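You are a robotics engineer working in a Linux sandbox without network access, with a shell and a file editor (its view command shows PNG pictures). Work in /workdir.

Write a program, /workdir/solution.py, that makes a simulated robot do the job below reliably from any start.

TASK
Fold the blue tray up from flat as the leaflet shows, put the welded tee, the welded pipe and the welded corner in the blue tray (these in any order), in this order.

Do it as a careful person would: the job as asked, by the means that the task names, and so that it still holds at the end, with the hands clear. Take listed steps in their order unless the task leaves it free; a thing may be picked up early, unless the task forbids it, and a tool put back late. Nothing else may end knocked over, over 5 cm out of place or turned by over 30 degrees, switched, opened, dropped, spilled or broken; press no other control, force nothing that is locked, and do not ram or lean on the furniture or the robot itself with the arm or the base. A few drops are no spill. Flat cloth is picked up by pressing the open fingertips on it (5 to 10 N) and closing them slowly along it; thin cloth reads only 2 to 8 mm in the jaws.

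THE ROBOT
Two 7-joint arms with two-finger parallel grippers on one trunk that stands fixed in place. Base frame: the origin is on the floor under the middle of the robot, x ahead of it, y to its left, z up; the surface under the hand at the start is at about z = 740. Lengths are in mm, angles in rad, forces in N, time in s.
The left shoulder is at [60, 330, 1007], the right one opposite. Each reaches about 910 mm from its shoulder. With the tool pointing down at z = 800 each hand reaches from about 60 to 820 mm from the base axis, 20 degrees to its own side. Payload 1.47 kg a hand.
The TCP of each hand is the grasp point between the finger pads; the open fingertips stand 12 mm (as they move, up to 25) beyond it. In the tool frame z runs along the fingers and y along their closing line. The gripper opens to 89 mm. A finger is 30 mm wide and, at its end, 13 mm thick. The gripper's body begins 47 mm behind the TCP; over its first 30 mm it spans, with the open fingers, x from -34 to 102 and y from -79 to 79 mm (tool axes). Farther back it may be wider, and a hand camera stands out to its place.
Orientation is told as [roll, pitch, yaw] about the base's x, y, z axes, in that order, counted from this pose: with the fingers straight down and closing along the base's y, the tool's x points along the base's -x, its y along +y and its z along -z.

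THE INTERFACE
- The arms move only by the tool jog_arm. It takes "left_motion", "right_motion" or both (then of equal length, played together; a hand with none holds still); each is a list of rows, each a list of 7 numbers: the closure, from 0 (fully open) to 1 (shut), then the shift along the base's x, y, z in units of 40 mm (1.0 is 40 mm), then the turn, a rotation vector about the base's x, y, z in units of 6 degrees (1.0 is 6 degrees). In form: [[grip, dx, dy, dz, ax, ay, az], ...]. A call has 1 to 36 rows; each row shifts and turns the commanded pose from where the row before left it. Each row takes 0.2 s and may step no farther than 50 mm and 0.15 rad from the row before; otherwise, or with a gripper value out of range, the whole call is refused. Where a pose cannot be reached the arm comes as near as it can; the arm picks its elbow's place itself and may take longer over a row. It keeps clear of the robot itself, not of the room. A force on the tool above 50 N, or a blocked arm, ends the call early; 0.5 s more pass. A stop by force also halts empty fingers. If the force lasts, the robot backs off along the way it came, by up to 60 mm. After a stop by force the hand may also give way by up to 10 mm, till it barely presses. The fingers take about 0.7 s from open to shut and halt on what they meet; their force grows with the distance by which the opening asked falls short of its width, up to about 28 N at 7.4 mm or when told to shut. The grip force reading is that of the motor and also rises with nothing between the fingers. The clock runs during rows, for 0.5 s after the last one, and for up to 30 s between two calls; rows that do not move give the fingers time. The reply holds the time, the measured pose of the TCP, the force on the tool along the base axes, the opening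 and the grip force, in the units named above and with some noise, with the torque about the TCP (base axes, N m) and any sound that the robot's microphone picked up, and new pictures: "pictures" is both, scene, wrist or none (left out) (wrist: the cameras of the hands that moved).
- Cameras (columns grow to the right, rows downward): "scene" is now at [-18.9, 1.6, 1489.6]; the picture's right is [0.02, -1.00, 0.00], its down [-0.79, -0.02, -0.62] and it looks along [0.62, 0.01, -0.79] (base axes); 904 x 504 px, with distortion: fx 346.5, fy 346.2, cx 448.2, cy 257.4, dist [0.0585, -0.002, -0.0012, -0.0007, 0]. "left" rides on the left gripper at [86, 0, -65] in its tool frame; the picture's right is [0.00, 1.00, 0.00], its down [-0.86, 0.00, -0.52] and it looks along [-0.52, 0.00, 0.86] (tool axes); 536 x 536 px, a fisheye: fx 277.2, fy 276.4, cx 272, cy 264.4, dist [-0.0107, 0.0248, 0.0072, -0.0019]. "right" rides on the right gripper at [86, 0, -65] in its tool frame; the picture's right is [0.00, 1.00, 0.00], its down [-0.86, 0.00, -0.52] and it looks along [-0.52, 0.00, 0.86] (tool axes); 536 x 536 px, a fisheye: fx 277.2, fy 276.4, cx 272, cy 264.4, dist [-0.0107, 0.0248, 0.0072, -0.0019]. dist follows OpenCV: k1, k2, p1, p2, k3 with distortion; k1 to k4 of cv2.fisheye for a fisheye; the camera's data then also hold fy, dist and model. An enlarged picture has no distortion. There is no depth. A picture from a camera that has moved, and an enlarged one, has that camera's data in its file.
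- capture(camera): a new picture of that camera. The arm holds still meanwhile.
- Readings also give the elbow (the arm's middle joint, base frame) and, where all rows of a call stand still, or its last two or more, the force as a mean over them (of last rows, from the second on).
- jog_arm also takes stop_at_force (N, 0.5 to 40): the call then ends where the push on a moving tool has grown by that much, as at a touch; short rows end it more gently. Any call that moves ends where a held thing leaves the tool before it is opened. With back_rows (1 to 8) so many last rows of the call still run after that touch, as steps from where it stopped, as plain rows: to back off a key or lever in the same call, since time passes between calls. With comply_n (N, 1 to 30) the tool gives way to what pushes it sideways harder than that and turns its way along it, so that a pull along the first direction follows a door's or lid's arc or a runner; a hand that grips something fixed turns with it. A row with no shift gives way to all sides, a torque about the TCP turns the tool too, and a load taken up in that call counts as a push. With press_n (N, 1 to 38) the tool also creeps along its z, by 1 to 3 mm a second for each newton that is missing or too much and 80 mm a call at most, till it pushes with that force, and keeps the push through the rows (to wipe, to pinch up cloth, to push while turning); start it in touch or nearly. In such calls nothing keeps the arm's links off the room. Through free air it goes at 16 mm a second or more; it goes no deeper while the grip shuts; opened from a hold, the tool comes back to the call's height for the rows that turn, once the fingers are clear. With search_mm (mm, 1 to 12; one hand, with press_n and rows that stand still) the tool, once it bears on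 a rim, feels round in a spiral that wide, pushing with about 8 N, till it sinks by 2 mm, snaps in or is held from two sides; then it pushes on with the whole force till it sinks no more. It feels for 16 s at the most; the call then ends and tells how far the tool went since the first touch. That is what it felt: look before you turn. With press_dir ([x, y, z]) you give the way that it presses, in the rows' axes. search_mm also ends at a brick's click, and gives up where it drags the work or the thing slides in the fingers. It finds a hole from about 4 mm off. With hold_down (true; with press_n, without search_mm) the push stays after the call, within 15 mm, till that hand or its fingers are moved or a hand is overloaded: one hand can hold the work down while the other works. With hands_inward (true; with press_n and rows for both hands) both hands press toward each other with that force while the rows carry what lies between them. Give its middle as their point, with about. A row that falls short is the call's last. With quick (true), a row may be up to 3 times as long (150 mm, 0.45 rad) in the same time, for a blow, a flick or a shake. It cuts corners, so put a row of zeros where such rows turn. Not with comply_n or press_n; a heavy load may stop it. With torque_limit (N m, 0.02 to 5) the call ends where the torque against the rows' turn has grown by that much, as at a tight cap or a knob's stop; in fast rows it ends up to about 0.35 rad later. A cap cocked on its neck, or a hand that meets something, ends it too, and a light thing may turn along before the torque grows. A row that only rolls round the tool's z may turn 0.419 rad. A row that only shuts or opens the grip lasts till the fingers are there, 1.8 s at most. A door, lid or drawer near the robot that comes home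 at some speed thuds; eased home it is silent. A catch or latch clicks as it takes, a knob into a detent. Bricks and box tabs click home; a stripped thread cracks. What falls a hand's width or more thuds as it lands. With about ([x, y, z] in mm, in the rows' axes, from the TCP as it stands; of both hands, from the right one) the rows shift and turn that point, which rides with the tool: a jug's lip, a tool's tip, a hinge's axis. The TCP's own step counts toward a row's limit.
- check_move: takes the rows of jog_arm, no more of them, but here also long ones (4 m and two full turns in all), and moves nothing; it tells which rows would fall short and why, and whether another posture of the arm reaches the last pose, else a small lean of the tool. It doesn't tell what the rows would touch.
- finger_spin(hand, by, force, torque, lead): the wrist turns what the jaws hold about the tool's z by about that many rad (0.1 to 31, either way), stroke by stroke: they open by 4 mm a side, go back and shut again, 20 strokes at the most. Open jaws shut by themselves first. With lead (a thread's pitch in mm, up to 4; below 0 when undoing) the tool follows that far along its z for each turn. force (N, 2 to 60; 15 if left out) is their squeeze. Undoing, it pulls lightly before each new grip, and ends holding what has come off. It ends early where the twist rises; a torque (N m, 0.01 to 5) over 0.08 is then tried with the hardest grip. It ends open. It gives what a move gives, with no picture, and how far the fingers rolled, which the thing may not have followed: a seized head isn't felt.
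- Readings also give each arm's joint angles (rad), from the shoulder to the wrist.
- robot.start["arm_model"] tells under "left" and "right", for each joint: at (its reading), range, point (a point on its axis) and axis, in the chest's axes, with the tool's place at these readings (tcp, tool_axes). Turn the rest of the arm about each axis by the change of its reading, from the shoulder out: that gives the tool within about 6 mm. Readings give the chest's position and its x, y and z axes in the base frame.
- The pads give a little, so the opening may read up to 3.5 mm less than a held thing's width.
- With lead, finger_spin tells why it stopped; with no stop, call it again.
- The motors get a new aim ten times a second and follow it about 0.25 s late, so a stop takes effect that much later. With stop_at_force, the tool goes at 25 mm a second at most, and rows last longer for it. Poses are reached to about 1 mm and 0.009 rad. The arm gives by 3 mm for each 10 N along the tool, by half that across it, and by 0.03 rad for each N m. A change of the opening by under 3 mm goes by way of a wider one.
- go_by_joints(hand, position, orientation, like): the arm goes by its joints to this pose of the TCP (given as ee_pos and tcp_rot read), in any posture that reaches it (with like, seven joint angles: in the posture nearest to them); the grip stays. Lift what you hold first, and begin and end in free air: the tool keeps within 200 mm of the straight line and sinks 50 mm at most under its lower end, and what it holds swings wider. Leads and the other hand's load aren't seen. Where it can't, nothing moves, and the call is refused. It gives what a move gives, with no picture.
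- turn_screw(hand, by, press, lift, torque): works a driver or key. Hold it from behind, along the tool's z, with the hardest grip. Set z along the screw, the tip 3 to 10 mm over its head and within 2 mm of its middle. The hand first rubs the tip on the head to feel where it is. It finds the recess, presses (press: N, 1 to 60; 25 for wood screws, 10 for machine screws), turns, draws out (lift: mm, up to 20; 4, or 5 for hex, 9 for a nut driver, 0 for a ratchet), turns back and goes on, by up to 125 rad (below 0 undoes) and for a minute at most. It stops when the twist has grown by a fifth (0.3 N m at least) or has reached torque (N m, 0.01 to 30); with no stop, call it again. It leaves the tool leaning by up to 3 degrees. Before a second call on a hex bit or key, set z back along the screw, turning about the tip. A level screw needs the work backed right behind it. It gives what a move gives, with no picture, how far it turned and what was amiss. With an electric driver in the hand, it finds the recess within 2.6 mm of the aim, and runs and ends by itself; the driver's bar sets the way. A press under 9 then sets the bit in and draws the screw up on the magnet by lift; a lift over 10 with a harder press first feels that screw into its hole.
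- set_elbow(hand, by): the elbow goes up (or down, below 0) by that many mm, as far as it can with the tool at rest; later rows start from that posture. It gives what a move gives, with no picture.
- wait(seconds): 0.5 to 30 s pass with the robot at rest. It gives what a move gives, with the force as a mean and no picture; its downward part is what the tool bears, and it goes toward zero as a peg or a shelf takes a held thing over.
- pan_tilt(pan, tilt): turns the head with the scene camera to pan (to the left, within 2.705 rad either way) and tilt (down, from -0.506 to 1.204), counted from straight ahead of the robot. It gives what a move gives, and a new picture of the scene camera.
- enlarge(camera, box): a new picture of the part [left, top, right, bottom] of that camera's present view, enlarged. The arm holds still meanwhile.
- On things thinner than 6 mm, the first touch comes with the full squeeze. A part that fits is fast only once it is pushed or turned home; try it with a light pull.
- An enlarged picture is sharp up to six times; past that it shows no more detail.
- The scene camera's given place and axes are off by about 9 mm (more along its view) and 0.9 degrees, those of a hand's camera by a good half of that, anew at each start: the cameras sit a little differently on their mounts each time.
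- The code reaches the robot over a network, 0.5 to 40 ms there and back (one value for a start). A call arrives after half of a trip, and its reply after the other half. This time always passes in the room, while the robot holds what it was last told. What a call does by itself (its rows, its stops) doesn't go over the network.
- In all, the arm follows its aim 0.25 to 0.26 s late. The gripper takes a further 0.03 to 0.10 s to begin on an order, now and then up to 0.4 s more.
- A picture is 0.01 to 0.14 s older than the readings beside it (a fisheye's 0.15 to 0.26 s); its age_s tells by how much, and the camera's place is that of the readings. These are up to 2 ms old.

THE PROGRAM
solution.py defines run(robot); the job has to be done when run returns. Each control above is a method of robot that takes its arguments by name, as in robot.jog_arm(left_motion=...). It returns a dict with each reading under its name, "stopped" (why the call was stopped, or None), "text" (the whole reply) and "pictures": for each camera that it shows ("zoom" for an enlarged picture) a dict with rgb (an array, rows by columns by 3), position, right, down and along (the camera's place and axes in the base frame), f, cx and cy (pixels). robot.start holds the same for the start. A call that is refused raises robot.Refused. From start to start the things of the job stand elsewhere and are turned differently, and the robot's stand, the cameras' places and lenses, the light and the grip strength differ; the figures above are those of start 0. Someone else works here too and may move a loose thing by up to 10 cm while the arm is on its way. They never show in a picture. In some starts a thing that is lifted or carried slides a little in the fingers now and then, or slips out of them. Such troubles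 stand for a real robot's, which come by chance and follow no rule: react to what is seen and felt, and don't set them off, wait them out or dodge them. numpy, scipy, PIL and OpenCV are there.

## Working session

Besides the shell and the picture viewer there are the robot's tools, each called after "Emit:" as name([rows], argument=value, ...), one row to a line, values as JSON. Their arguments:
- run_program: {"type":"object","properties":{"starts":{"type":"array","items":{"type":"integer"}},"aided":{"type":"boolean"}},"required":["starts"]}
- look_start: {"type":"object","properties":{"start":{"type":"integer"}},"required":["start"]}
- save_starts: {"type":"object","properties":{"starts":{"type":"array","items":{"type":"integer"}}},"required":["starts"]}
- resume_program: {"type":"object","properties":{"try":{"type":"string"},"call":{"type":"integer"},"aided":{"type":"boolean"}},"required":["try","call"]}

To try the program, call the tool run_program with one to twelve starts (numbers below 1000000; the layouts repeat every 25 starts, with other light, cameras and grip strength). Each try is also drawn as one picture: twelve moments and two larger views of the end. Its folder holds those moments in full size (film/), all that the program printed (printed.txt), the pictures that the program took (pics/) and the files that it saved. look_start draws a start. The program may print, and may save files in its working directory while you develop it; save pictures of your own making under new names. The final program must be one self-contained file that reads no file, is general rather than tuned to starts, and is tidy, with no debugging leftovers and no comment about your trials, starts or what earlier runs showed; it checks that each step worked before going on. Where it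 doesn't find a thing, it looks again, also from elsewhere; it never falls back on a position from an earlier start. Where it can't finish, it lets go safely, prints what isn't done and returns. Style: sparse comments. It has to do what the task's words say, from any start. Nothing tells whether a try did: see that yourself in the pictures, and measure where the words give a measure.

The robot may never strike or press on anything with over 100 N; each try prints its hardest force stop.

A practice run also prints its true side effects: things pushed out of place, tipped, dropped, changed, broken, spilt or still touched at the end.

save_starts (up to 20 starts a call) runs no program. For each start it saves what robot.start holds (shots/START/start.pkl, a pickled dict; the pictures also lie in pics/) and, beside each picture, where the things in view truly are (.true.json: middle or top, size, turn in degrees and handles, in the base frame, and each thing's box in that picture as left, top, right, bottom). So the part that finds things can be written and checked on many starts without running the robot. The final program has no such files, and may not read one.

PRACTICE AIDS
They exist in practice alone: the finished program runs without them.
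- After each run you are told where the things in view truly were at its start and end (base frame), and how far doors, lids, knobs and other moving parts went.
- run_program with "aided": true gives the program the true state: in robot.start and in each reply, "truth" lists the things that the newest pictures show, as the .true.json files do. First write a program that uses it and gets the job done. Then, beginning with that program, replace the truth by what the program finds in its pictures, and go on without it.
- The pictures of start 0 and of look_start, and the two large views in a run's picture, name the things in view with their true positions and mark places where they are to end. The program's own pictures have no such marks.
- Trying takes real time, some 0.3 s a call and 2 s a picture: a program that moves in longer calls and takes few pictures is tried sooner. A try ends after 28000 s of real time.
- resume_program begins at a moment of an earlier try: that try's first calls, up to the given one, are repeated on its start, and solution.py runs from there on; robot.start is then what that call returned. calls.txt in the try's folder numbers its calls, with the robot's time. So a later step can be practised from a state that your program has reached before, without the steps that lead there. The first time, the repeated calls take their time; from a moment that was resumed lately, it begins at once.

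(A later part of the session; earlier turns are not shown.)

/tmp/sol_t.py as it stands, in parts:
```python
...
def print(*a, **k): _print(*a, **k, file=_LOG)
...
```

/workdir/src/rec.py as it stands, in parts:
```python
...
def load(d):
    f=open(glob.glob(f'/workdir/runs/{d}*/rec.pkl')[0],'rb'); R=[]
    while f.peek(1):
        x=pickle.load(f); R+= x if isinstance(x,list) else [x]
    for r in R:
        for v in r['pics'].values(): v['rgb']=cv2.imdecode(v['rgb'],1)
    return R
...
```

```bash
cd /workdir; cat src/x_job.py src/y_truth.py src/z_dbg.py; cat dev/lg.sh
```

```text
_zoom = Eyes.zoom
def _zoom2(s, cam, pts, grain=2.0):
    v = _zoom(s, cam, pts, grain); s.arms.state['errors'] = dict(s.errors); record('zoom', s.arms, {cam: v.picture}); return v
Eyes.zoom = _zoom2
def sp(p): return '%s/%s(%.0f %.0f %.0f)' % (p.name, p.roll, *p.centre[:2], p.yaw)
def _wrap(cls, name, after):
    f = getattr(cls, name)
    def g(s, *a, **k):
        r = f(s, *a, **k); after(s, r, *a); return r
    g.__name__ = name; setattr(cls, name, g)
_wrap(Job, 'look', lambda s, r: print(s.arms.n, show(s.tray), ('| ' + show(true_tray())) if TRUTH else ''))
_wrap(Job, 'survey', lambda s, r: print('   parts', *[sp(p) for p in s.parts], 'front', s.table.front(40), 'leaflet %.0f %.0f %.1f' % (*s.table.leaflet.centre[:2], s.table.leaflet.yaw) if s.table.leaflet else None))
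_wrap(Job, 'check_inside', lambda s, r: print('   inside', *[sp(p) for p in s.inside]))
_att = Job.attempt
def _att2(s, step, *a):
    print('>>', s.arms.n, step.__name__, *[sp(x) if isinstance(x, Part) else x for x in a if isinstance(x, (str, int, Part, list))]); return _att(s, step, *a)
Job.attempt = _att2
_pick = pick
def pick(arms, hand, g):
    print('   pick', hand, sp(g.part), 'yaw %.0f lean %.0f w %.0f' % (g.yaw, g.lean, g.width)); _pick(arms, hand, g); print('   width', arms.width(hand))
_bring = bring
def bring(arms, hand, g, goal, floor):
    print('   to', sp(goal)); _bring(arms, hand, g, goal, floor)
_run = run
def run(robot):
    import traceback, sys
    try: (MAIN or _run)(robot)
    except Exception: print(*traceback.format_exc().split('\n')[-8:], sep='\n')
    _print(open('log.txt').read()[-200:].split('\n')[-2])
MAIN = None
def resumed(robot, err, tray=None):
    s = robot.start
    r = robot.jog_arm(pictures='both', **{h + '_motion': [[closure(s[h + '_gripper_width']), 0, 0, 0, 0, 0, 0]] for h in HANDS})
    s.update(r); job = Job(robot)
    job.eyes.errors.update({k: np.array(v) for k, v in err.items()})
    if tray:
        x, y, yaw, *b = tray
        keys = [('wall', 1), ('wall', -1), ('ear', 1, 1), ('ear', -1, 1), ('ear', 1, -1), ('ear', -1, -1)] + [(n, e) for e in SIGNS for n in ('outer', 'strip', 'inner')]
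        job.tray = Tray(x, y, yaw).bent(dict(zip(keys, b)))
    return job
SNAPS = []
def snap(job, pts, cams=('scene',), margin=60):
    for c in cams: SNAPS.append(job.eyes.around(c, pts, margin).picture['rgb'])
def sheet(cols=4, w=400, name='sheet.png'):
    ims = [cv2.resize(i, (w, w * 3 // 4), interpolation=cv2.INTER_AREA) for i in SNAPS]
    ims += [ims[0] * 0] * (-len(ims) % cols)
    cv2.imwrite(name, np.vstack([np.hstack(ims[k:k + cols]) for k in range(0, len(ims), cols)])[..., ::-1])
WATCH = []; WHOLE = True
_mv = Arms.move
def _mv2(s, h, *way, **kw):
    if not WATCH or h != WATCH[0]: return _mv(s, h, *way, **kw)
    r = True
    for w in ([way] if WHOLE else [[x] for x in way]):
        r = _mv(s, h, *w, **kw)
        if w[0] is STILL[0] or s.pose(h)[0][2] > 860: continue
        s.call('capture', camera='scene'); e = SIDE[h]
        if TRUTH:
            b = true_tray()
            print('   ', s.n, len(SNAPS), 'p', s.pose(h)[0] - (0, 0, 740), s.force(h), 'w', s.width(h), '%.0f %.0f %.0f |' % (b.bend['outer', e], b.bend['strip', e], b.flap(e)), ' '.join('%.0f' % b.bend[k] for k in (('ear', 1, e), ('ear', -1, e), ('wall', 1), ('wall', -1))), '| %d %d %d' % (*b.centre[:2], b.yaw))
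        if len(WATCH) > 1: WATCH[1]()
    return r
Arms.move = _mv2
_TR = open('trace.txt', 'w', buffering=1)
_call3 = Arms.call
def _call4(s, control, **a):
    r = _call3(s, control, **a)
    if control != 'enlarge' and 'left_ee_pos' in r:
        _print(s.n, control[:4], *['%s %s %s w%.1f' % (h[0], s.pose(h)[0] - (0, 0, 740), s.force(h), s.width(h)) for h in HANDS], '|', *[np.round(s.state[h + '_joint angles'], 1) for h in HANDS], file=_TR)
    return r
Arms.call = _call4
JOB = []
_ji = Job.__init__
def _ji2(s, r): _ji(s, r); JOB.append(s)
Job.__init__ = _ji2
def shot(tag, pts, margin=60):
    for c in ('scene',): cv2.imwrite('shot_%d_%s.png' % (JOB[0].arms.n, tag), JOB[0].eyes.around(c, pts, margin).picture['rgb'][..., ::-1])


def true_tray(T=None):
    T = T or TRUTH
    b = T['blue tray']; t = Tray(*b['centre'][:2], wrap(b['yaw'] - 90, 180))
    for n, v in T.items():
        if 'now' not in v or not n.startswith(('left', 'right', 'front', 'back')): continue
        e = 1 if n.startswith('left') else -1; s = 1 if 'back' in n else -1
        if abs(wrap(b['yaw'] + 90 - t.yaw)) > 90: e, s = -e, -s
        k = ('ear', s, e) if 'ear' in n else ('outer', e) if 'outer' in n else ('inner', e) if 'inner' in n else ('strip', e) if 'top' in n else ('wall', s)
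        t.bend[k] = v['now']
    return t
def show(t):
    b = t.bend
    return '%.1f %.1f %.1f W %.0f %.0f E+ %.0f %.0f E- %.0f %.0f F+ %.0f %.0f %.0f F- %.0f %.0f %.0f' % (*t.centre[:2], t.yaw, b['wall', 1], b['wall', -1], b['ear', 1, 1], b['ear', -1, 1], b['ear', 1, -1], b['ear', -1, -1], *[b[n, e] for e in SIGNS for n in ('outer', 'strip', 'inner')])


import pickle as _pk, time as _time
np.set_printoptions(precision=1, suppress=True, linewidth=200)
TRUTH = {}
_LOG = open('log.txt', 'w', buffering=1); _print = print
def print(*a, **k): _print(*a, **k, file=_LOG)
RECORD = []
_init = Arms.__init__
def _init2(self, robot):
    _init(self, robot)
    if 'arm_model' not in self.state: self.state['arm_model'] = _ARM
    _note(robot.start)
Arms.__init__ = _init2
def _note(r):
    for t in r.get('truth', []) or []: TRUTH[t['name'].replace('blue tray ', '')] = t
_call = Arms.call
def _call2(self, control, **a):
    r = _call(self, control, **a); _note(r); self.n = getattr(self, 'n', 0) + 1
    if r.get('stopped') and 'as much as was asked' not in r['stopped'] and 'left the tool' not in r['stopped']: print('STOP' if 'passed its limit' in r['stopped'] else r['stopped'][:100], end=' ')
    if 'left_ee_pos' in r:
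        for l in r['text'].split('\n'):
            if l and not l.startswith(('left_', 'right_', 'clock', 'chest', 'head', 'left joints', 'right joints', 'stopped', 'stops so far')): print('  >', self.n, l[:200])
    return r
Arms.call = _call2
def record(tag, arms, pics):
    pics = {k: {**v, 'rgb': cv2.imencode('.png', v['rgb'])[1]} for k, v in pics.items()}
    _pk.dump(dict(tag=tag, n=arms.n, pics=pics, truth=dict(TRUTH), state={k: v for k, v in arms.state.items() if k not in ('pictures', 'truth')}), open('rec.pkl', 'ab'))
_BOXES=[((-29,29),(-50,50),(-100,-47)),((-38,38),(-50,50),(-215,-100)),((-8,8),(-81,81),(-100,-36)),((68,104),(-16,16),(-104,-60)),((25,70),(-6,6),(-130,-90)),((-67,-30),(-22,22),(-145,-95)),((-15,15),(-14,14),(-47,24.5))]
_B=np.array(_BOXES,float)
_P=np.vstack([np.array(np.meshgrid(*[np.linspace(a,b,max(2,int((b-a)/12)+1)) for a,b in bx])).reshape(3,-1).T for bx in _BOXES])
def _gap(a,b):
    X=((_P@a[1].T+a[0])-b[0])@b[1]
    d=np.maximum(np.maximum(_B[None,:,:,0]-X[:,None],X[:,None]-_B[None,:,:,1]),0)
    return np.linalg.norm(d,axis=2).min()
_both=Arms.both
def _both2(s,ways,step=40,swing=.14,**kw):
    p={h:list(s.aim[h]) for h in HANDS}; m={h:s.rows(h,w,step,swing)[0] for h,w in ways.items()}; worst=1e9
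    for i in range(max(len(v) for v in m.values())):
        for h,v in m.items():
            if i<len(v): p[h]=[p[h][0]+40*np.array(v[i][1:4]),turn(np.radians(6*np.array(v[i][4:])))@p[h][1]]
        if np.linalg.norm(p['left'][0]-p['right'][0])<330: worst=min(worst,_gap(p['left'],p['right']))
    if worst<12: print('   !! hand gap %.0f at'%worst,getattr(s,'n',0))
    if worst<3: raise RuntimeError('hands would meet')
    return _both(s,ways,step,swing,**kw)
Arms.both=_both2
_ARM={'left': {'at': [0.68644, -0.26372, -0.24016, 1.9998, -0.06301, 1.39853, -2.67629], 'range': [[-3.05433, 3.05433], [-2.02458, 2.05949], [-3.05433, 3.05433], [-0.05236, 3.15905], [-3.05433, 3.05433], [-1.65806, 3.10669], [-3.05433, 3.05433]], 'point': [[60.0, 330.0, 0.0], [60.0, 330.0, 0.0], [0.9, 378.4, 282.9], [46.9, 356.8, 296.2], [362.6, 204.0, 313.6], [362.6, 204.0, 313.6], [430.5, 169.9, 216.6]], 'axis': [[0.0, 0.0, -1.0], [0.6337, 0.7736, 0.0], [0.2016, -0.1651, -0.9654], [0.4379, 0.8969, -0.062], [-0.8806, 0.4418, 0.1715], [0.4484, 0.8938, 0.0], [0.0, -0.0001, 1.0]], 'slides': [False, False, False, False, False, False, False], 'tcp': [430.5, 169.9, 66.8], 'tool_axes': [[-1.0, -0.0004, 0.0], [-0.0004, 1.0, 0.0001], [0.0, 0.0001, -1.0]]}, 'right': {'at': [1.4872, -0.42883, -0.88855, 2.05792, -0.3365, 1.37427, -2.4281], 'range': [[-3.05433, 3.05433], [-2.02458, 2.05949], [-3.05433, 3.05433], [-0.05236, 3.15905], [-3.05433, 3.05433], [-1.65806, 3.10669], [-3.05433, 3.05433]], 'point': [[60.0, -330.0, 0.0], [60.0, -330.0, 0.0], [49.8, -451.4, 266.5], [92.9, -424.8, 280.2], [374.5, -215.1, 285.6], [374.5, -215.1, 285.6], [432.2, -165.4, 188.7]], 'axis': [[0.0, 0.0, 1.0], [-0.9965, 0.0835, 0.0], [-0.0347, -0.4144, 0.9094], [-0.5693, 0.7561, 0.3228], [0.7421, 0.6416, -0.194], [-0.6542, 0.7563, -0.0012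], [0.0017, -0.0001, -1.0]], 'slides': [False, False, False, False, False, False, False], 'tcp': [432.4, -165.4, 38.9], 'tool_axes': [[-1.0, 0.0003, -0.0017], [0.0003, 1.0, -0.0001], [0.0017, -0.0001, -1.0]]}}
#!/bin/bash
r=$1; n=$2; shift 2
for s in "$@"; do echo "#### $s"; grep -v '>> ' /workdir/runs/${r}_start$s/log.txt | sed -E 's/stopped in row [^;]*; the commanded pose is?( now the measured one)? ?/BLK /g; s/(STOP )+/S /; s/  +/ /g' | cut -c1-165 | head -$n; done
```

```bash
cd /workdir; for f in dev/d_free_pin.py dev/d_free_081.py dev/d_free_087.py dev/d_free_089.py dev/d_free_090.py dev/d_free_091.py dev/d_free_093.py dev/d_free_094.py; do echo "== $f"; grep -n '"""' $f | cut -c1-170; done
```

```text
== dev/d_free_pin.py
4:    """The blank's rim points that lie behind the leaflet's foot, or nearly so, in the leaflet's axes."""
10:    """Corrects a hand's aim toward a force on it, and waits."""
21:    """One hand presses on the blank and draws it out from under the leaflet, the other holds the leaflet back."""
== dev/d_free_081.py
7:    """The blank's rim points that lie behind the leaflet's foot, or nearly so, in the leaflet's axes."""
13:    """The blank, moved to where a close view shows the two slots at one end of its floor."""
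28:    """A leaning hand, told by the middle of its fingertips' lowest edge."""
46:        """The way to an aim that shifts the edge, changes the force on it and turns the hand about it."""
60:    """The hand for the slots, the hand for the leaflet, and where along the leaflet's foot that one bears."""
75:    """Moves hands that bear on things and lets their forces settle. A jolt may end either early."""
85:    """One hand holds the leaflet back, the other catches the floor's slots and draws the blank out from under it."""
== dev/d_free_087.py
7:    """The blank's rim points that lie behind the leaflet's foot, or nearly so, in the leaflet's axes."""
13:    """The blank, moved to where a close view shows the two slots at one end of its floor."""
28:    """A hand that leans outward, told by the middle of its fingertips' lowest edge. Its camera is below or above."""
46:        """The way to an aim that shifts the edge, changes the force on it and turns the hand about it."""
60:    """One hand holds the leaflet back, the other draws the blank out from under it, by its slots or by friction."""
70:        """Where the blank may be taken, the best place first."""
78:        """How far both fingers can slide away from the leaflet on the blank."""
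109:        """Moves hands that bear on things and lets their forces settle. False if a jolt ended either early."""
133:        """Sets the fingertips down, just inside the slots if it is by them."""
147:        """Pulls till the hold gives, the hands get out of line, or it is time to look."""
== dev/d_free_089.py
7:    """The blank's rim points that lie behind the leaflet's foot, or nearly so, in the leaflet's axes."""
13:    """The blank, moved to where a close view shows the two slots at one end of its floor."""
28:    """A hand that leans outward, told by the middle of its fingertips' lowest edge. Its camera is below or above."""
47:        """The torque about the upright through the edge's middle, in N mm."""
52:        """The way to an aim that shifts the edge and changes the force on it."""
64:    """One hand holds the leaflet back, the other draws the blank out from under it, by its slots or by friction."""
75:        """Where the blank may be taken, the best place first."""
83:        """How far both fingers can slide away from the leaflet on the blank."""
88:        """Where the holding hand stands against the leaflet's foot for a pull along that line."""
121:        """Moves hands that bear on things and lets their forces settle. False if a jolt ended either early."""
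132:        """Sets the fingertips down, just inside the slots if it is by them."""
150:        """Pulls square to the leaflet, with the hands in line, and steers it toward where it stood at first."""
== dev/d_free_090.py
7:    """The blank's rim points that lie behind the leaflet's foot, or nearly so, in the leaflet's axes."""
13:    """The blank, moved to where a close view shows the two slots at one end of its floor."""
28:    """A hand that leans outward, told by the middle of its fingertips' lowest edge. Its camera is below or above."""
47:        """The torque about the upright through the edge's middle, in N mm."""
52:        """The way to an aim that changes the force on the edge by so much."""
64:    """One hand holds the leaflet back, the other draws the blank out from under it, by its slots or by friction."""
75:        """Where the blank may be taken, the best place first."""
83:        """How far both fingers can slide away from the leaflet on the blank."""
88:        """Where the holding hand stands at the leaflet's foot."""
117:        """Moves hands that bear on things and lets their forces settle. False if a jolt ended either early."""
128:        """Sets the fingertips down, just inside the slots if it is by them."""
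149:        """Pulls as square to the leaflet as a line between the holding fingers allows, while the blank swings round."""
== dev/d_free_091.py
7:    """The blank's rim points that lie behind the leaflet's foot, or nearly so, in the leaflet's axes."""
13:    """The blank, moved to where a close view shows the two slots at one end of its floor."""
28:    """A hand that leans outward, told by the middle of its fingertips' lowest edge. Its camera is below or above."""
47:        """About the edge's middle, in N m and in level axes that turn with the hand."""
52:        """The way to an aim that changes the force on the edge by so much."""
64:    """One hand holds the leaflet back, the other draws the blank out from under it, by its slots or by friction."""
76:        """Where the blank may be taken, the best place first."""
84:        """How far both fingers can slide away from the leaflet on the blank."""
89:        """Where the holding hand stands at the leaflet's foot."""
118:        """Moves hands that bear on things and lets their forces settle. False if a jolt ended either early."""
129:        """Sets the fingertips down, just inside the slots if it is by them."""
150:        """Pulls as square to the leaflet as a line between the holding fingers allows, while the blank swings round."""
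199:    """Slides the leaflet, held lightly between its board's side edges."""
== dev/d_free_093.py
7:    """The blank's rim points that lie behind the leaflet's foot, or nearly so, in the leaflet's axes."""
13:    """The blank, moved to where a close view shows the two slots at one end of its floor."""
28:    """A hand that leans outward, told by its fingertips' lowest edge: both, or the one finger that it is rolled onto."""
47:        """About the edge's middle, in N m and in level axes that turn with the hand."""
52:        """The way to an aim that changes the force on the edge by so much."""
64:    """One hand holds the leaflet back, the other draws the blank out from under it, by a slot or by friction."""
79:        """Where the blank may be taken, and with which finger; the best place first."""
87:        """How far both fingers can slide away from the leaflet on the blank."""
95:        """Where the holding hand stands at the leaflet's foot."""
125:        """Moves hands that bear on things and lets their forces settle. False if a jolt ended either early."""
136:        """Sets the fingertips down, just inside the slot if it is by one."""
162:        """Sets the holding hand opposite the pulling one again."""
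169:        """Pulls square to the leaflet while the blank swings round; gently while it jolts."""
220:    """Slides the leaflet, held lightly between its board's side edges."""
== dev/d_free_094.py
7:    """The flat blank's rim points that lie behind the leaflet's foot, or nearly so, in the leaflet's axes."""
13:    """The blank, moved to where a close view shows the two slots at one end of its floor."""
28:    """A hand that leans outward, told by the middle of its fingertips' lowest edge."""
47:        """The torque about the upright through the edge's middle, in N mm."""
52:        """The way to an aim that changes the force on the edge by so much."""
64:    """One hand holds the leaflet back, the other draws the blank out from under it, by its slots or by friction."""
75:        """Where the blank may be taken, the best place first."""
83:        """How far both fingers can slide away from the leaflet on the blank."""
88:        """Where the holding hand stands at the leaflet's foot."""
117:        """Moves hands that bear on things and lets their forces settle. False if a jolt ended either early."""
128:        """Sets the fingertips down, just inside the slots if it is by them."""
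149:        """Pulls as square to the leaflet as the holding fingers allow, till the blank comes or the hold is lost."""
200:    """Slides the leaflet, held lightly between its board's side edges."""
```

```bash
cd /workdir; cat dev/tops.py; python3 - <<'E'
import json,glob
f=glob.glob('shots/9/pics/*scene*.true.json')[0]
d=json.load(open(f))
for t in (d if isinstance(d,list) else d.get('things',d)):
    if 'leaf' in t['name'] or t['name']=='blue tray': print(t)
E
```

```text
import sys, glob, cv2, numpy as np
rows = []
for d in sys.argv[1:]:
    ims = [cv2.resize(cv2.imread(f), None, None, .45, .45, cv2.INTER_AREA) for f in sorted(glob.glob('/workdir/runs/%s/top*.png' % d))]
    rows.append([ims[i] for i in sorted({0, len(ims) // 3, 2 * len(ims) // 3, len(ims) - 1})])
n = max(map(len, rows))
cv2.imwrite('/tmp/tops.png', np.vstack([np.hstack(r + [r[0] * 0] * (n - len(r))) for r in rows]))
{'name': 'blue tray', 'centre': [564.0, 167.0, 742.0], 'size': [216.0, 133.0, 3.0], 'yaw': -134.0, 'tilt': 1, 'foot_top_z': [740.0, 745.0], 'box': [421, 213, 515, 296]}
```

```bash
cd /workdir; python3 - <<'E'
import cv2,glob,numpy as np
ims=[]
for r in ['088_start0','092_start3','093_start4','093_start8','092_start9','097_start67','097_start68','097_start69','093_start21','093_start22']:
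    fs=sorted(glob.glob('runs/%s/top*.png'%r))
    im=cv2.imread(fs[0]); im=cv2.resize(im,(400,296),interpolation=cv2.INTER_AREA)
    cv2.putText(im,r,(5,20),0,.6,(0,0,255),2); ims.append(im)
ims+= [ims[0]*0]*2
cv2.imwrite('/tmp/j.png',np.vstack([np.hstack(ims[i:i+4]) for i in (0,4,8)]))
E
grep -h -i "leaflet" runs/097_start69/printed.txt | head; ls runs/097_start69 | head -30
```

```text
Not done: folding the tray, the tee, the pipe, the corner (the blank stays caught under the leaflet).
calls.txt
film
film.png
log.txt
pics
printed.txt
rec.pkl
solution.py
top0011.png
top0032.png
top0200.png
top0221.png
top0242.png
top0303.png
top0324.png
top0345.png
top0406.png
top0427.png
top0448.png
top0511.png
top0532.png
top0553.png
top0616.png
top0638.png
top0660.png
top0722.png
top0743.png
top0764.png
top0825.png
top0846.png
```

View /tmp/j.png

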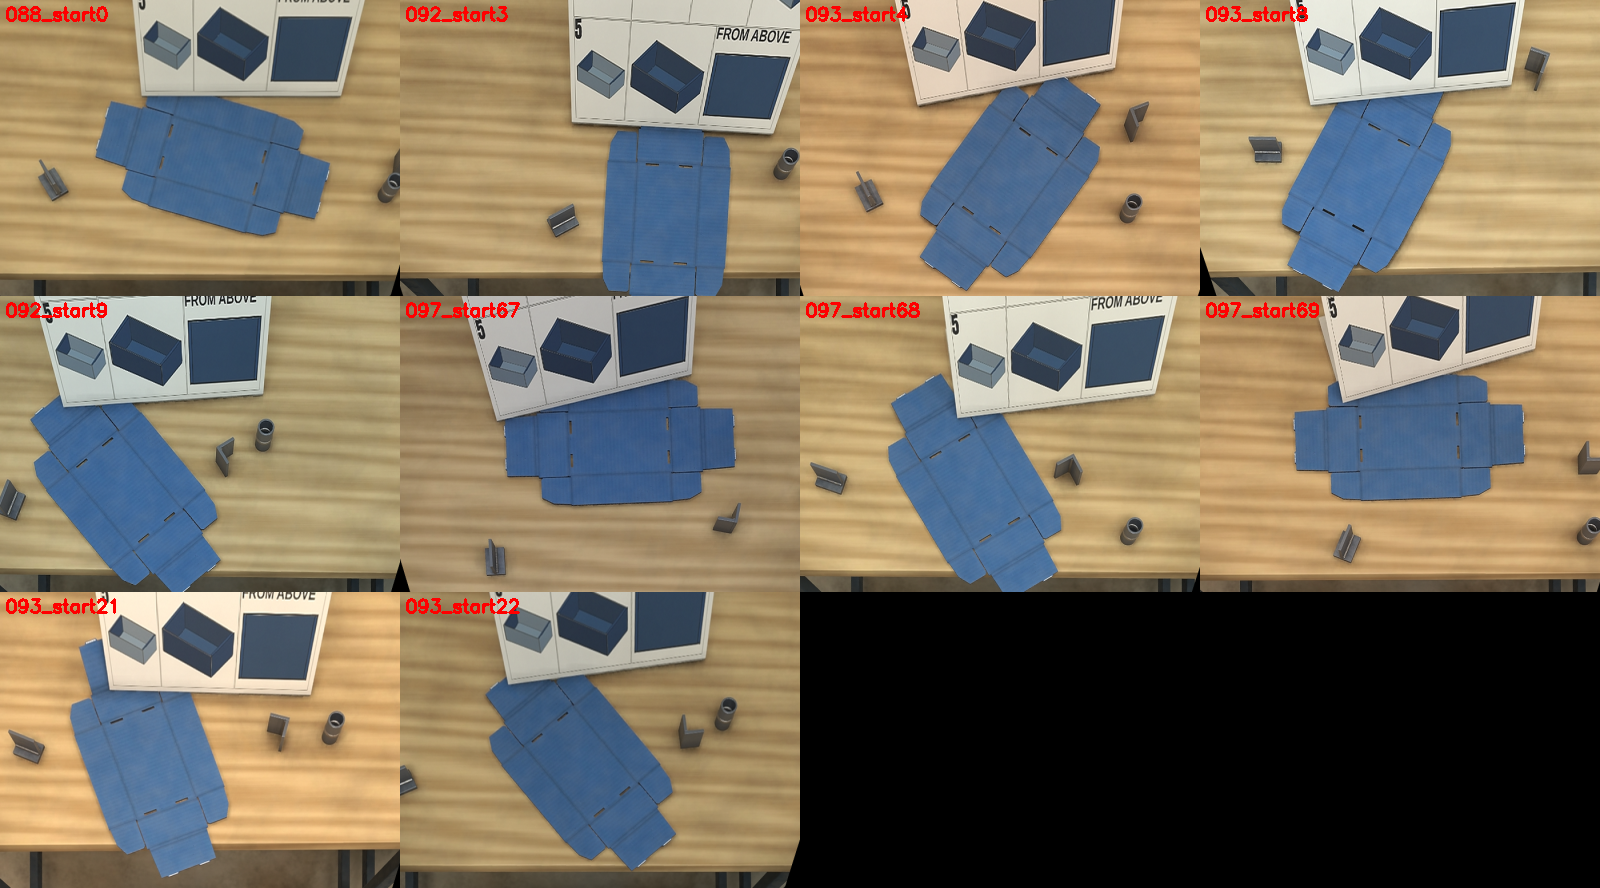

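```bash
cd /workdir; dev/lg.sh 093 22 8 22 4; dev/lg.sh 090 16 18 9
```

```text
#### 8
== 10 t=12 T 582 72 61 ear=-26 L 751 -21 5 w:1@159 e:36@110 o:22@64 s:25@50 i:73@-4 | true T 564 88 62
24 t=49 s0.5 H [ 1 0 -5] [-1 2 17] dy-1 F [ 0 136 14] [-2 0 2] e-30 T 589 102 61 
S 33 t=60 s0.4 H [19 -1 -8] [ 4 -5 6] dy-3 F [-12 80 12] [-3 1 2] e-33 T 585 123 63 L 756 35 5 e:38@104 o:19@61 s:23@48 i:71@-7 
39 t=69 s0.5 H [ 34 -4 -21] [ 17 -10 12] dy-1 F [-10 74 13] [-13 1 7] e-14 T 580 134 62 L 749 44 4 e:38@103 o:20@60 s:24@47 i:72@-8 
63 t=99 s1.0 H [ 76 44 -34] [14 2 28] dy5 F [-12 71 11] [-11 1 6] e-1 T 585 133 62 L 752 46 3 e:38@101 o:20@57 s:25@43 i:73@-10 end slack 7 run 84/80 edge 29
== 84 t=122 T 585 117 61 ear=-29 inner=-14 L 749 29 3 w:1@152 e:36@104 o:24@57 s:28@41 i:76@-10 | true T 575 131 62
put back
== 103 t=174 T 553 49 63 ear=-28 L 718 -32 5 w:1@150 e:37@103 o:25@55 s:29@38 i:78@-12 | true T 539 65 63
S 116 t=206 s0.5 H [ 6 -6 -2] [1 0 8] dy2 F [ -1 119 14] [-1 0 1] e10 T 598 85 58 
S 123 t=215 s0.3 H [ 4 -1 -4] [ 6 -3 0] dy-2 F [-12 77 14] [-4 0 0] e-47 T 592 91 64 L 756 13 4 e:42@98 o:25@51 s:29@35 i:79@-15 
S 129 t=224 s0.4 H [ 29 -2 -13] [ 8 -2 9] dy-2 F [-10 53 15] [-5 0 2] e-2 T 588 114 64 L 752 37 4 e:42@97 o:25@50 s:29@34 i:78@-16 
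135 t=233 s0.6 H [ 43 5 -30] [ 5 -2 10] dy-0 F [-10 48 15] [-16 1 11] e2 T 584 123 63 L 747 44 3 e:42@96 o:25@50 s:29@34 i:78@-16 
162 t=266 s1.0 H [ 68 38 -35] [13 0 24] dy2 F [-11 70 14] [-9 -1 4] e26 T 587 125 65 L 751 49 5 e:43@99 o:26@51 s:30@34 i:80@-15 end slack 23 run 85/80 edge 43
== 183 t=290 T 579 110 63 ear=-33 inner=-24 L 741 32 4 w:3@146 e:37@100 o:28@50 s:32@32 i:78@-16 | true T 578 121 64
put back
== 202 t=345 T 719 67 59 ear=-25 inner=-19 L 878 -20 1 w:2@145 e:38@97 o:25@50 s:29@33 i:73@-16 | true T 734 82 59
tug: the leaflet is out of reach
== 208 t=345 T 724 64 59 ear=-25 inner=-23 L 883 -24 1 w:2@145 e:39@97 o:26@49 s:30@33 i:73@-16 | true T 734 80 59
put back
== 227 t=416 T 724 49 58 ear=-25 inner=-27 L 881 -38 1 w:3@143 e:40@95 o:26@47 s:30@30 i:74@-19 | true T 733 65 59
tug: the leaflet is out of reach
== 233 t=416 T 723 47 58 ear=-25 inner=-26 L 881 -39 1 w:4@142 e:40@101 o:26@47 s:30@30 i:73@-19 | true T 733 63 59
#### 22
== 11 t=15 T 588 38 -49 L 783 -13 7 e:13@67 i:45@175 | true T 590 29 -51
25 t=49 s0.5 H [ 8 2 -2] [13 6 9] dy1 F [-13 66 14] [-10 0 4] e26 T 597 31 -52 L 796 -30 8 e:11@76 i:47@175 
51 t=121 s1.0 H [ 8 1 -5] [31 0 28] dy3 F [-11 77 10] [-23 -4 9] e13 T 579 27 -57 L 797 -44 12 i:46@172 
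73 t=194 s1.0 H [ 7 8 -6] [30 0 24] dy5 F [-9 87 8] [-25 -7 8] e13 T 560 28 -61 L 802 -54 17 i:39@173 
105 t=266 s1.0 H [ 8 9 -8] [31 0 26] dy5 F [ -3 116 12] [-25 -6 13] e10 T 549 33 -64 L 815 -52 23 i:30@172 
S 121 t=325 s0.3 H [ 6 11 -5] [2 1 3] dy6 F [ -7 112 16] [-3 -3 4] e3 T 543 39 -66 L 817 -52 24 i:26@172 
128 t=335 s0.4 H [ 5 36 -3] [ 5 2 12] dy6 F [ -8 115 11] [-11 -3 7] e19 T 554 49 -66 L 831 -38 26 i:28@171 
134 t=344 s0.7 H [ 9 43 -7] [ 9 -1 35] dy5 F [-11 111 9] [-10 -5 2] e21 T 554 50 -66 L 830 -36 26 i:29@170 
134 t=344 s0.7 H [ 9 43 -7] [ 9 -1 35] dy5 F [-11 111 9] [-10 -5 2] e21 T 554 50 -66 L 830 -36 26 i:29@170 end slack 6 run 83/80 edge 39
== 155 t=367 T 568 80 -67 L 839 -12 24 i:31@170 | true T 564 78 -68
put back
 > 158 right hand out of reach, approached as far as the arm can: row 24 (row 24: the arm is stretched; short by 31.0 mm and 0.0 rad)
put_back: out of reach
== 173 t=416 T 568 80 -67 L 840 -13 25 i:32@170 | true T 564 78 -68
187 t=451 s0.5 H [ 1 0 -5] [ 2 -1 8] dy2 F [ 0 148 14] [-1 -1 2] e2 T 581 114 -72 
S 192 t=459 s0.4 H [ 1 0 -6] [-10 -11 40] dy-0 F [ -1 148 15] [-7 4 8] e-31 T 573 115 -70 
198 t=468 s0.5 H [ 1 0 -7] [10 -2 29] dy0 F [ -3 147 14] [-10 1 4] e-1 T 571 113 -70 
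S 209 t=481 s0.3 H [-6 3 -7] [-1 0 3] dy-1 F [ -7 148 14] [-3 0 4] e8 T 568 109 -69 
215 t=492 s0.6 H [-10 2 -11] [ 9 -7 44] dy-3 F [ -4 149 14] [-24 5 15] e12 T 571 105 -67 
238 t=523 s1.0 H [ 5 61 -40] [16 -3 29] dy-1 F [-12 116 12] [-9 2 5] e19 T 573 119 -68 L 835 18 24 i:41@170 end slack 48 run 67/80 edge 66
== 260 t=548 T 578 123 -67 outer=9 strip=-10 L 840 25 24 i:40@170 | true T 574 120 -68
#### 4
== 10 t=13 T 569 -15 52 L 769 -32 10 e:1@6 i:12@-82 | true T 574 -7 54
S 23 t=48 s0.3 H [ 4 26 -2] [-1 -1 3] dy-1 F [-17 98 15] [0 1 0] e-5 T 584 -6 55 L 787 -22 12 e:0@13 i:12@-74 
S 29 t=57 s0.4 H [ 32 30 -16] [ 0 1 16] dy2 F [-16 96 15] [0 0 0] e6 T 582 9 53 L 786 -20 12 e:0@19 i:9@-68 
33 t=64 s0.5 H [ 48 37 -28] [ 1 -1 16] dy4 F [-15 94 15] [-1 0 1] e83 T 582 16 52 L 786 -19 13 e:1@21 i:6@-67 end slack 51 run 41/80 edge 105
== 54 t=86 T 583 0 56 L 796 -35 17 i:3@-50 | true T 590 12 57
68 t=118 s0.5 H [ 6 0 -5] [-1 2 14] dy2 F [-18 125 14] [0 1 0] e8 T 574 41 54 L 785 -15 14 e:1@51 i:8@-37 
S 74 t=128 s0.3 H [ 5 -1 -5] [ 0 -1 3] dy2 F [-17 119 15] [-2 0 2] e-23 T 560 37 54 L 776 -14 11 i:4@-41 
S 82 t=137 s0.3 H [ 5 0 -4] [ 0 -1 1] dy2 F [-21 106 14] [0 1 0] e-5 T 546 40 57 L 770 -1 7 i:4@-39 
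88 t=146 s0.6 H [ 6 0 -7] [12 -1 27] dy2 F [-20 105 14] [-3 1 2] e-31 T 541 41 57 L 769 0 6 i:1@-38 
90 t=148 s0.7 H [ 6 0 -8] [14 0 27] dy1 F [-20 102 14] [-3 1 2] e-45 T 537 41 58 L 767 0 5 i:1@-36 end slack 47 run 46/80 edge 112
== 111 t=172 T 537 33 56 L 769 -4 5 | true T 536 38 57
#### 18
== 10 t=8 T 549 54 -59 ear=-38 L 722 -116 7 e:35@160 o:34@201 s:39@207 i:48@208 | true T 551 49 -59
24 t=36 s0.7 H [-1 2 2] [18 4 9] dy0 F [ -6 138 15] [-16 1 9] e16 T 556 49 -60 
48 t=170 s1.0 H [-6 2 0] [31 0 18] dy-0 F [ -8 136 13] [-28 0 16] e20 T 554 47 -61 
64 t=301 s1.0 H [-7 2 0] [32 1 20] dy1 F [ -8 136 13] [-31 -2 17] e20 T 553 46 -62 
80 t=421 s1.0 H [-8 2 0] [32 1 20] dy0 F [ -9 136 12] [-29 -1 15] e19 T 552 46 -62 
98 t=547 s1.0 H [-7 6 0] [29 -1 20] dy7 F [ -9 136 12] [-30 0 18] e2 T 552 48 -62 
120 t=673 s1.0 H [-16 26 0] [16 -4 26] dy21 F [ -6 138 12] [-27 1 16] e-1 T 554 53 -62 
139 t=698 s1.0 H [-56 82 0] [15 -5 23] dy24 F [-11 150 12] [-16 0 8] e-17 T 559 57 -61 L 725 -127 5 w:0@123 e:48@170 o:36@204 s:33@210 end slack 7 run 91/110 edge 6
 > 153 right hand out of reach, approached as far as the arm can: row 7 (row 7: joint 2, 7 at its end (1 is at the shoulder); short by 8.0 mm and 0.017 rad)
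== 160 t=721 T 560 69 -63 L 722 -120 4 e:49@169 o:37@204 s:37@209 | true T 562 65 -63
188 t=804 s1.0 H [-7 2 0] [29 0 21] dy0 F [ -8 138 13] [-26 1 12] e14 T 566 68 -64 
204 t=924 s1.0 H [-6 3 0] [30 -1 20] dy1 F [ -9 136 13] [-30 -1 13] e20 T 562 71 -63 
220 t=1045 s1.0 H [-9 2 0] [33 0 18] dy0 F [-10 136 10] [-30 -1 13] e15 T 560 71 -62 
236 t=1165 s1.0 H [-9 2 0] [31 -1 19] dy0 F [-10 136 10] [-30 -1 13] e18 T 556 73 -61 
272 t=1289 s1.0 H [-8 2 0] [33 0 20] dy1 F [ 21 144 9] [-29 -3 9] e27 T 513 92 -56 L 716 -130 14 w:0@180 e:44@200 
290 t=1411 s1.0 H [-9 2 0] [31 -1 19] dy1 F [ 23 146 13] [-29 -2 13] e27 T 507 96 -54 L 726 -130 18 w:2@194 e:37@206 
#### 9
== 11 t=16 T 562 163 -44 ear=-17 L 750 97 5 e:15@94 i:38@192 | true T 564 167 -44
25 t=44 s0.7 H [0 2 1] [10 6 10] dy0 F [ -2 137 16] [-6 -2 4] e-5 T 576 167 -45 
54 t=82 s1.0 H [-68 67 -23] [ 4 3 11] dy5 F [ -1 137 14] [-7 1 7] e-37 T 578 164 -45 end slack 42 run 96/110 edge 43
== 74 t=103 T 582 160 -44 ear=-21 L 760 95 1 e:18@93 i:35@193 | true T 584 164 -43
102 t=148 s1.0 H [-8 2 1] [32 13 19] dy1 F [ -6 131 15] [-22 -7 14] e-25 T 590 155 -45 
130 t=277 s1.0 H [-8 2 1] [29 12 21] dy1 F [ -8 124 15] [-26 -12 15] e-15 T 585 149 -47 
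164 t=403 s1.0 H [-8 2 2] [30 13 22] dy1 F [ -8 122 15] [-25 -13 14] e-13 T 572 139 -52 
194 t=528 s1.0 H [-8 3 2] [31 13 20] dy1 F [ -8 122 15] [-29 -11 17] e-10 T 565 132 -55 
214 t=660 s1.0 H [-8 2 1] [30 14 20] dy1 F [ -8 122 15] [-27 -12 15] e-8 T 557 129 -57 
226 t=707 s1.0 H [-36 51 -21] [ 2 -2 20] dy1 F [ 0 140 13] [-2 1 3] e-34 T 563 131 -56 end slack 48 run 114/110 edge 49
== 247 t=730 T 568 145 -56 L 770 71 0 i:31@164 | true T 569 148 -56
275 t=776 s1.0 H [9 7 1] [29 6 22] dy9 F [ -6 132 11] [-22 -7 9] e2 T 572 153 -62 
313 t=897 s1.0 H [11 19 0] [31 7 21] dy32 F [ -8 126 10] [-27 -11 11] e-6 T 561 151 -66 
339 t=972 s1.0 H [-11 80 1] [16 -1 24] dy42 F [-11 153 11] [-24 -9 9] e-11 T 559 152 -68 L 784 47 4 i:28@171 end slack 8 run 111/110 edge 19
 > 353 right hand out of reach, approached as far as the arm can: row 7 (row 7: joint 2, 7 at its end (1 is at the shoulder); short by 25.0 mm and 0.0 rad)
== 360 t=996 T 563 154 -68 outer=7 inner=-23 L 784 47 2 i:25@171 | true T 562 156 -68
```

```bash
cd /workdir; dev/lg.sh 096 40 54; dev/lg.sh 097 44 69; dev/lg.sh 097 24 67
```

```text
#### 54
== 11 t=14 T 564 -8 52 L 764 -23 10 e:1@5 i:11@-83 | true T 574 -7 54
 !! hand gap 11 at 14
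 !! hand gap 11 at 15
S 39 t=64 P [-62 -68 2] [ 3 -2 40] F [ 13 -83 15] [-6 -3 7] T 587 -18 55 L 793 -48 12 e:0@27 i:12@-60 
S 60 t=84 P [-68 -64 2] [ 7 -4 41] F [ 30 -82 17] [-13 0 8] T 597 -12 56 L 806 -52 14 e:1@42 i:11@-46 
== 87 t=114 T 589 -5 55 L 804 -74 14 e:3@72 i:12@-17 | true T 599 0 56
== 108 t=157 T 540 2 55 L 760 -88 14 e:4@95 i:12@5 | true T 548 3 57
S drag: BLK 
== 123 t=192 T 517 -16 59 L 747 -112 18 e:6@118 i:14@25 | true T 524 -19 61
 !! hand gap 11 at 126
 !! hand gap 11 at 127
S push: BLK 
 !! hand gap 0 at 130
 File "solution.py", line 198, in move
 return self.both({hand: way}, **how)
 ~~~~~~~~~^^^^^^^^^^^^^^^^^^^^
 File "solution.py", line 1629, in _both2
 if worst<3: raise RuntimeError('hands would meet')
 ^^^^^^^^^^^^^^^^^^^^^^^^^^^^^^^^^^^^^^
RuntimeError: hands would meet

#### 69
== 11 t=13 T 653 -19 1 L 783 -80 15 w:43@111 e:47@192 | true T 665 -17 2
== 32 t=51 T 638 -23 3 L 770 -81 17 w:42@112 e:46@192 | true T 652 -21 3
 56 t=103 P [-78 51 2] [ 8 4 36] F [ -6 157 13] [-24 1 10] T 660 -19 3 L 793 -79 17 w:42@116 e:46@193 
 84 t=226 P [-79 50 2] [14 3 39] F [ 4 154 12] [-23 0 12] T 664 -19 2 L 804 -81 18 w:39@127 e:45@194 
 110 t=352 P [-79 49 2] [16 3 37] F [ 10 152 12] [-26 -1 11] T 665 -19 2 L 813 -80 18 w:31@137 e:37@194 
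 132 t=476 P [-80 49 2] [18 4 38] F [ 16 151 12] [-26 -1 11] T 667 -19 2 L 820 -80 19 w:30@142 e:36@195 
 148 t=616 P [-80 49 2] [17 3 38] F [ 21 150 12] [-25 -2 11] T 668 -19 2 L 826 -78 19 w:25@147 e:31@195 
 164 t=741 P [-82 49 2] [18 2 39] F [ 24 150 12] [-25 -2 12] T 670 -19 2 L 831 -77 20 w:24@149 e:31@194 
== 200 t=864 T 665 -27 1 L 834 -90 21 w:23@156 e:32@196 | true T 674 -17 1
== 221 t=904 T 620 -9 0 L 790 -73 21 w:24@157 e:33@193 | true T 630 1 0
== 242 t=939 T 612 -5 0 L 782 -71 21 w:25@157 e:34@194 | true T 621 5 0
 268 t=990 P [-53 29 2] [ 8 2 38] F [ -7 160 12] [-25 -1 10] T 629 8 -1 L 799 -53 22 w:25@152 e:35@193 
S == 303 t=1054 T 659 82 -10 L 842 0 17 w:14@160 e:27@191 | true T 679 102 -15
== 324 t=1098 T 665 116 -20 L 847 12 15 w:18@155 e:38@188 | true T 686 132 -24
== 345 t=1143 T 644 103 -24 L 839 -6 16 w:11@154 e:37@184 | true T 673 118 -27
S 375 t=1195 P [-54 -91 2] [ 0 -3 34] F [ 96 214 13] [0 0 0] T 718 156 -35 
S == 406 t=1231 T 744 189 -43 L 881 22 0 w:30@155 e:56@189 | true T 757 194 -44
== 427 t=1277 T 670 103 -28 L 852 -20 12 w:17@155 e:42@186 | true T 698 120 -31
== 448 t=1318 T 672 109 -27 L 852 -13 13 w:20@155 e:45@187 | true T 697 128 -30
BLK 475 t=1369 P [ -46 -103 0] [-1 -1 38] F [110 201 12] [0 0 0] T 741 172 -39 L 884 6 5 w:39@163 e:65@197 
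BLK == 511 t=1411 T 750 184 -42 L 880 11 0 w:36@161 e:61@193 | true T 762 188 -43
== 532 t=1456 T 650 97 -27 L 836 -32 14 w:18@163 e:42@191 | true T 682 109 -29
== 553 t=1501 T 667 103 -26 L 849 -21 14 w:21@158 e:46@189 | true T 693 120 -29
 581 t=1551 P [ -45 -102 0] [-7 -5 43] F [105 195 13] [0 1 0] T 736 161 -38 L 883 0 6 w:37@162 e:64@196 
== 616 t=1589 T 746 175 -41 L 880 5 1 w:36@161 e:62@193 | true T 759 182 -43
== 638 t=1628 T 694 128 -33 L 865 -16 8 w:20@161 e:45@190 | true T 724 140 -35
== 660 t=1674 T 665 111 -27 L 848 -18 14 w:21@162 e:46@191 | true T 693 122 -29
 690 t=1725 P [ -47 -100 2] [-4 -3 39] F [106 198 11] [1 0 0] T 735 162 -38 L 882 1 6 w:37@161 e:64@196 
BLK == 722 t=1762 T 745 176 -41 L 880 7 1 w:36@161 e:61@193 | true T 759 183 -43
== 743 t=1807 T 654 99 -26 L 841 -27 15 w:21@163 e:46@192 | true T 683 111 -28
== 764 t=1850 T 658 102 -25 L 843 -18 16 w:23@160 e:48@190 | true T 684 118 -27
 796 t=1902 P [ -48 -101 2] [ 3 2 35] F [101 201 13] [0 1 0] T 727 160 -36 L 877 1 8 w:40@163 e:66@197 
== 825 t=1936 T 743 179 -40 L 878 11 2 w:37@161 e:63@196 | true T 755 185 -41
== 846 t=1975 T 638 95 -24 L 824 -26 17 w:26@162 e:51@192 | true T 661 105 -26
== 867 t=2011 T 656 101 -23 L 841 -12 17 w:24@157 e:49@189 | true T 678 121 -26
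S 898 t=2063 P [-48 -95 2] [-6 -4 42] F [100 209 14] [0 0 0] T 715 159 -34 
== 925 t=2094 T 739 187 -40 L 878 21 2 w:35@159 e:60@192 | true T 754 194 -41
== 946 t=2134 T 661 107 -27 L 839 -23 15 w:30@162 e:55@193 | true T 682 115 -28
== 967 t=2167 T 686 125 -29 L 855 -9 12 w:30@159 e:55@191 | true T 704 138 -31
== 988 t=2206 T 682 130 -29 L 852 -3 12 w:30@158 e:55@191 | true T 702 143 -31
Not done: folding the tray, the tee, the pipe, the corner (the blank stays caught under the leaflet).
#### 67
== 10 t=11 T 642 -40 2 L 737 12 13 w:43@-53 e:45@90 i:1@191 | true T 648 -38 2
== 31 t=52 T 629 -41 4 L 722 15 16 w:43@-52 e:45@90 i:1@191 | true T 634 -37 4
 59 t=103 P [-84 49 2] [ 2 -2 37] F [ 1 58 17] [-24 1 13] T 651 -31 4 L 745 25 15 w:42@-53 e:44@84 
== 113 t=191 T 665 -26 3 L 763 25 13 w:39@-49 e:40@88 | true T 669 -23 3
== 134 t=232 T 630 -38 5 L 726 16 16 w:39@-48 e:40@89 | true T 635 -35 6
 160 t=287 P [-66 57 1] [ 9 2 37] F [ 1 63 19] [-21 2 14] T 640 -32 5 L 738 22 15 w:37@-48 e:39@89 
S == 205 t=357 T 564 13 16 L 625 0 26 f:34@66 w:96@5 e:97@163 e:61@-111 o:45@169 s:43@205 i:43@208 o:1@-79 | true T 438 76 15 wall=6
== 226 t=395 T 364 115 31 | true T 373 95 32
247 372.7 95.6 32.2 W -1 0 E+ -1 0 E- 1 1 F+ 3 -16 11 F- 0 0 1 | 373.0 95.0 32.0 W 0 -0 E+ 0 0 E- -0 0 F+ -0 0 0 F- 0 0 0
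 parts corner/0(546 -467 295) tee/119.5(1038 -153 125) pipe/None(1040 -353 109) front 709 None
 > 278 left hand out of reach, approached as far as the arm can: row 2 (row 2: the arm would meet the robot's body; short by 35.0 mm and 0.0 rad)
carry: out of reach
297 372.7 95.7 32.2 W -1 0 E+ -1 0 E- 1 1 F+ 3 -19 13 F- 0 -0 2 | 373.0 95.0 32.0 W 0 -0 E+ 0 0 E- -0 0 F+ -0 0 0 F- 0 0 0
 parts corner/0(546 -466 299) tee/None(339 -275 172) pipe/0(467 -255 162) front 709 None
 > 326 left hand out of reach, approached as far as the arm can: row 2 (row 2: the arm would meet the robot's body; short by 32.0 mm and 0.0 rad)
carry: out of reach
345 372.7 95.6 32.2 W -1 0 E+ -1 0 E- 1 1 F+ 3 -20 15 F- 0 0 2 | 373.0 95.0 32.0 W 0 -0 E+ 0 0 E- -0 0 F+ -0 0 0 F- 0 0 0
 parts corner/0(546 -467 296) tee/0(297 -333 182) pipe/0(467 -254 171) front 709 None
 > 378 left hand out of reach, approached as far as the arm can: row 2 (row 2: the arm would meet the robot's body; short by 35.0 mm and 0.0 rad)
carry: out of reach
397 372.7 95.7 32.2 W -1 0 E+ -1 0 E- 1 1 F+ 3 -21 15 F- 0 0 1 | 373.0 95.0 32.0 W 0 -0 E+ 0 0 E- -0 0 F+ -0 0 0 F- 0 0 0
 parts corner/0(545 -467 297) tee/None(334 -268 146) pipe/0(467 -255 167) front 709 None
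 > 428 left hand out of reach, approached as far as the arm can: row 2 (row 2: the arm would meet the robot's body; short by 34.0 mm and 0.0 rad)
carry: out of reach
```

```bash
cd /workdir; for r in 075_start0 076_start0 077_start9 078_start9 079_start9 083_start0 083_start19 085_start21; do echo "$r: $(ls runs/$r | tr '\n' ' ' | cut -c1-250) pics=$(ls runs/$r/pics | grep -c png)"; done; tail -45 runs/076_start0/solution.py | cut -c1-200
```

```text
075_start0: calls.txt film film.png log.txt pics printed.txt solution.py trace.txt  pics=5
076_start0: calls.txt film film.png log.txt pics printed.txt rec.pkl solution.py top0.png top1.png trace.txt  pics=30
077_start9: calls.txt film film.png log.txt pics printed.txt rec.pkl solution.py top0.png trace.txt  pics=7
078_start9: calls.txt film film.png log.txt pics printed.txt rec.pkl solution.py top1.png trace.txt  pics=15
079_start9: calls.txt film film.png log.txt pics printed.txt rec.pkl solution.py trace.txt  pics=19
083_start0: calls.txt film film.png log.txt pics printed.txt solution.py trace.txt  pics=5
083_start19: calls.txt film film.png log.txt pics printed.txt solution.py trace.txt  pics=5
085_start21: calls.txt film film.png log.txt pics printed.txt rec.pkl side.png solution.py trace.txt  pics=8
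_ji = Job.__init__
def _ji2(s, r): _ji(s, r); JOB.append(s)
Job.__init__ = _ji2
def shot(tag, pts, margin=60):
    for c in ('scene',): cv2.imwrite('shot_%d_%s.png' % (JOB[0].arms.n, tag), JOB[0].eyes.around(c, pts, margin).picture['rgb'][..., ::-1])

def rel(arms, tag='', cams=('scene',)):
    for c in cams: arms.call('capture', camera=c)
    t = true_tray(); L = TRUTH.pop('leaflet', None)
    print(arms.n, tag, 't=%.0f' % arms.state['clock'], *['%s %s %s' % (h[0], arms.pose(h)[0] - (0, 0, 740), arms.force(h)) for h in HANDS],
          '| T %d %d %d' % (*t.centre[:2], t.yaw), *[''.join(map(str, k)) + '=%.0f' % v for k, v in t.bend.items() if abs(v) > 3], (L['centre'], L['yaw']) if L else '')
    return t
def topview(job, name, x0=950, x1=330, y0=420, y1=-420, k=1.2):
    v = job.eyes.zoom('scene', np.array([(x, y, TABLE) for x in (x0, x1) for y in (y0, y1)]))
    X, Y = np.meshgrid(np.arange(x0, x1, -k), np.arange(y0, y1, -k), indexing='ij')
    uv = v.project(np.stack([X, Y, X * 0 + 742], -1)).astype('f4')
    cv2.imwrite(name, cv2.remap(v.picture['rgb'], uv[..., 0], uv[..., 1], cv2.INTER_CUBIC)[..., ::-1])
def poker(hand, point, way, lean, force=0, lift=0, arms=None):
    """closed fingers; the leading bottom edge at point; way = horizontal push direction"""
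    yaw = wrist_yaw(hand, point, heading(way) + 90)
    rot = turn(np.cross(UP, way) * -np.radians(lean)) @ rz(yaw) @ DOWN
    corner = vec(15 * np.sign(rot[:, 0] @ way), 0, 24.5)
    place = point - rot @ corner
    if arms: place = place - arms.give(hand, -way * force + UP * lift)
    return place, rot, 1
def MAIN(robot):
    job = Job(robot); arms = job.arms
    arms.rest(*HANDS); job.eyes.turn_head(0, 0.9)
    t = rel(arms); l = Leaflet(752, -96, 0.5); topview(job, 'top0.png')
    pin = t.at(-60, -85, CARD); face = l.at(6, -135, 14)
    way = (face - pin) * (1, 1, 0); way /= norm(way)
    arms.move('right', poker('right', face - way * 25 + UP * 130, way, 25), poker('right', face - way * 25, way, 25))
    arms.settle('right')
    rot = rz(heading(way) + 90) @ DOWN
    rot = rx(-20) @ rz(wrist_yaw('left', pin, heading(way) + 90)) @ DOWN
    press_down(arms, 'left', tip_at(pin + UP * 2, rot, 1), 36)
    rel(arms, 'pin')
    for d in range(-8, 110, 6):
        arms.move('right', poker('right', face + way * d, way, 25), *STILL * 4, step=3)
        rel(arms, d)
        if norm(arms.force('right')) > 40: break
    arms.call('wait', seconds=20); rel(arms, 'wait')
    arms.move('right', poker('right', face - way * 25, way, 25), poker('right', face - way * 25 + UP * 130, way, 25))
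    lift_off(arms, 'left'); arms.rest(*HANDS); rel(arms, 'end')
    topview(job, 'top1.png')
```

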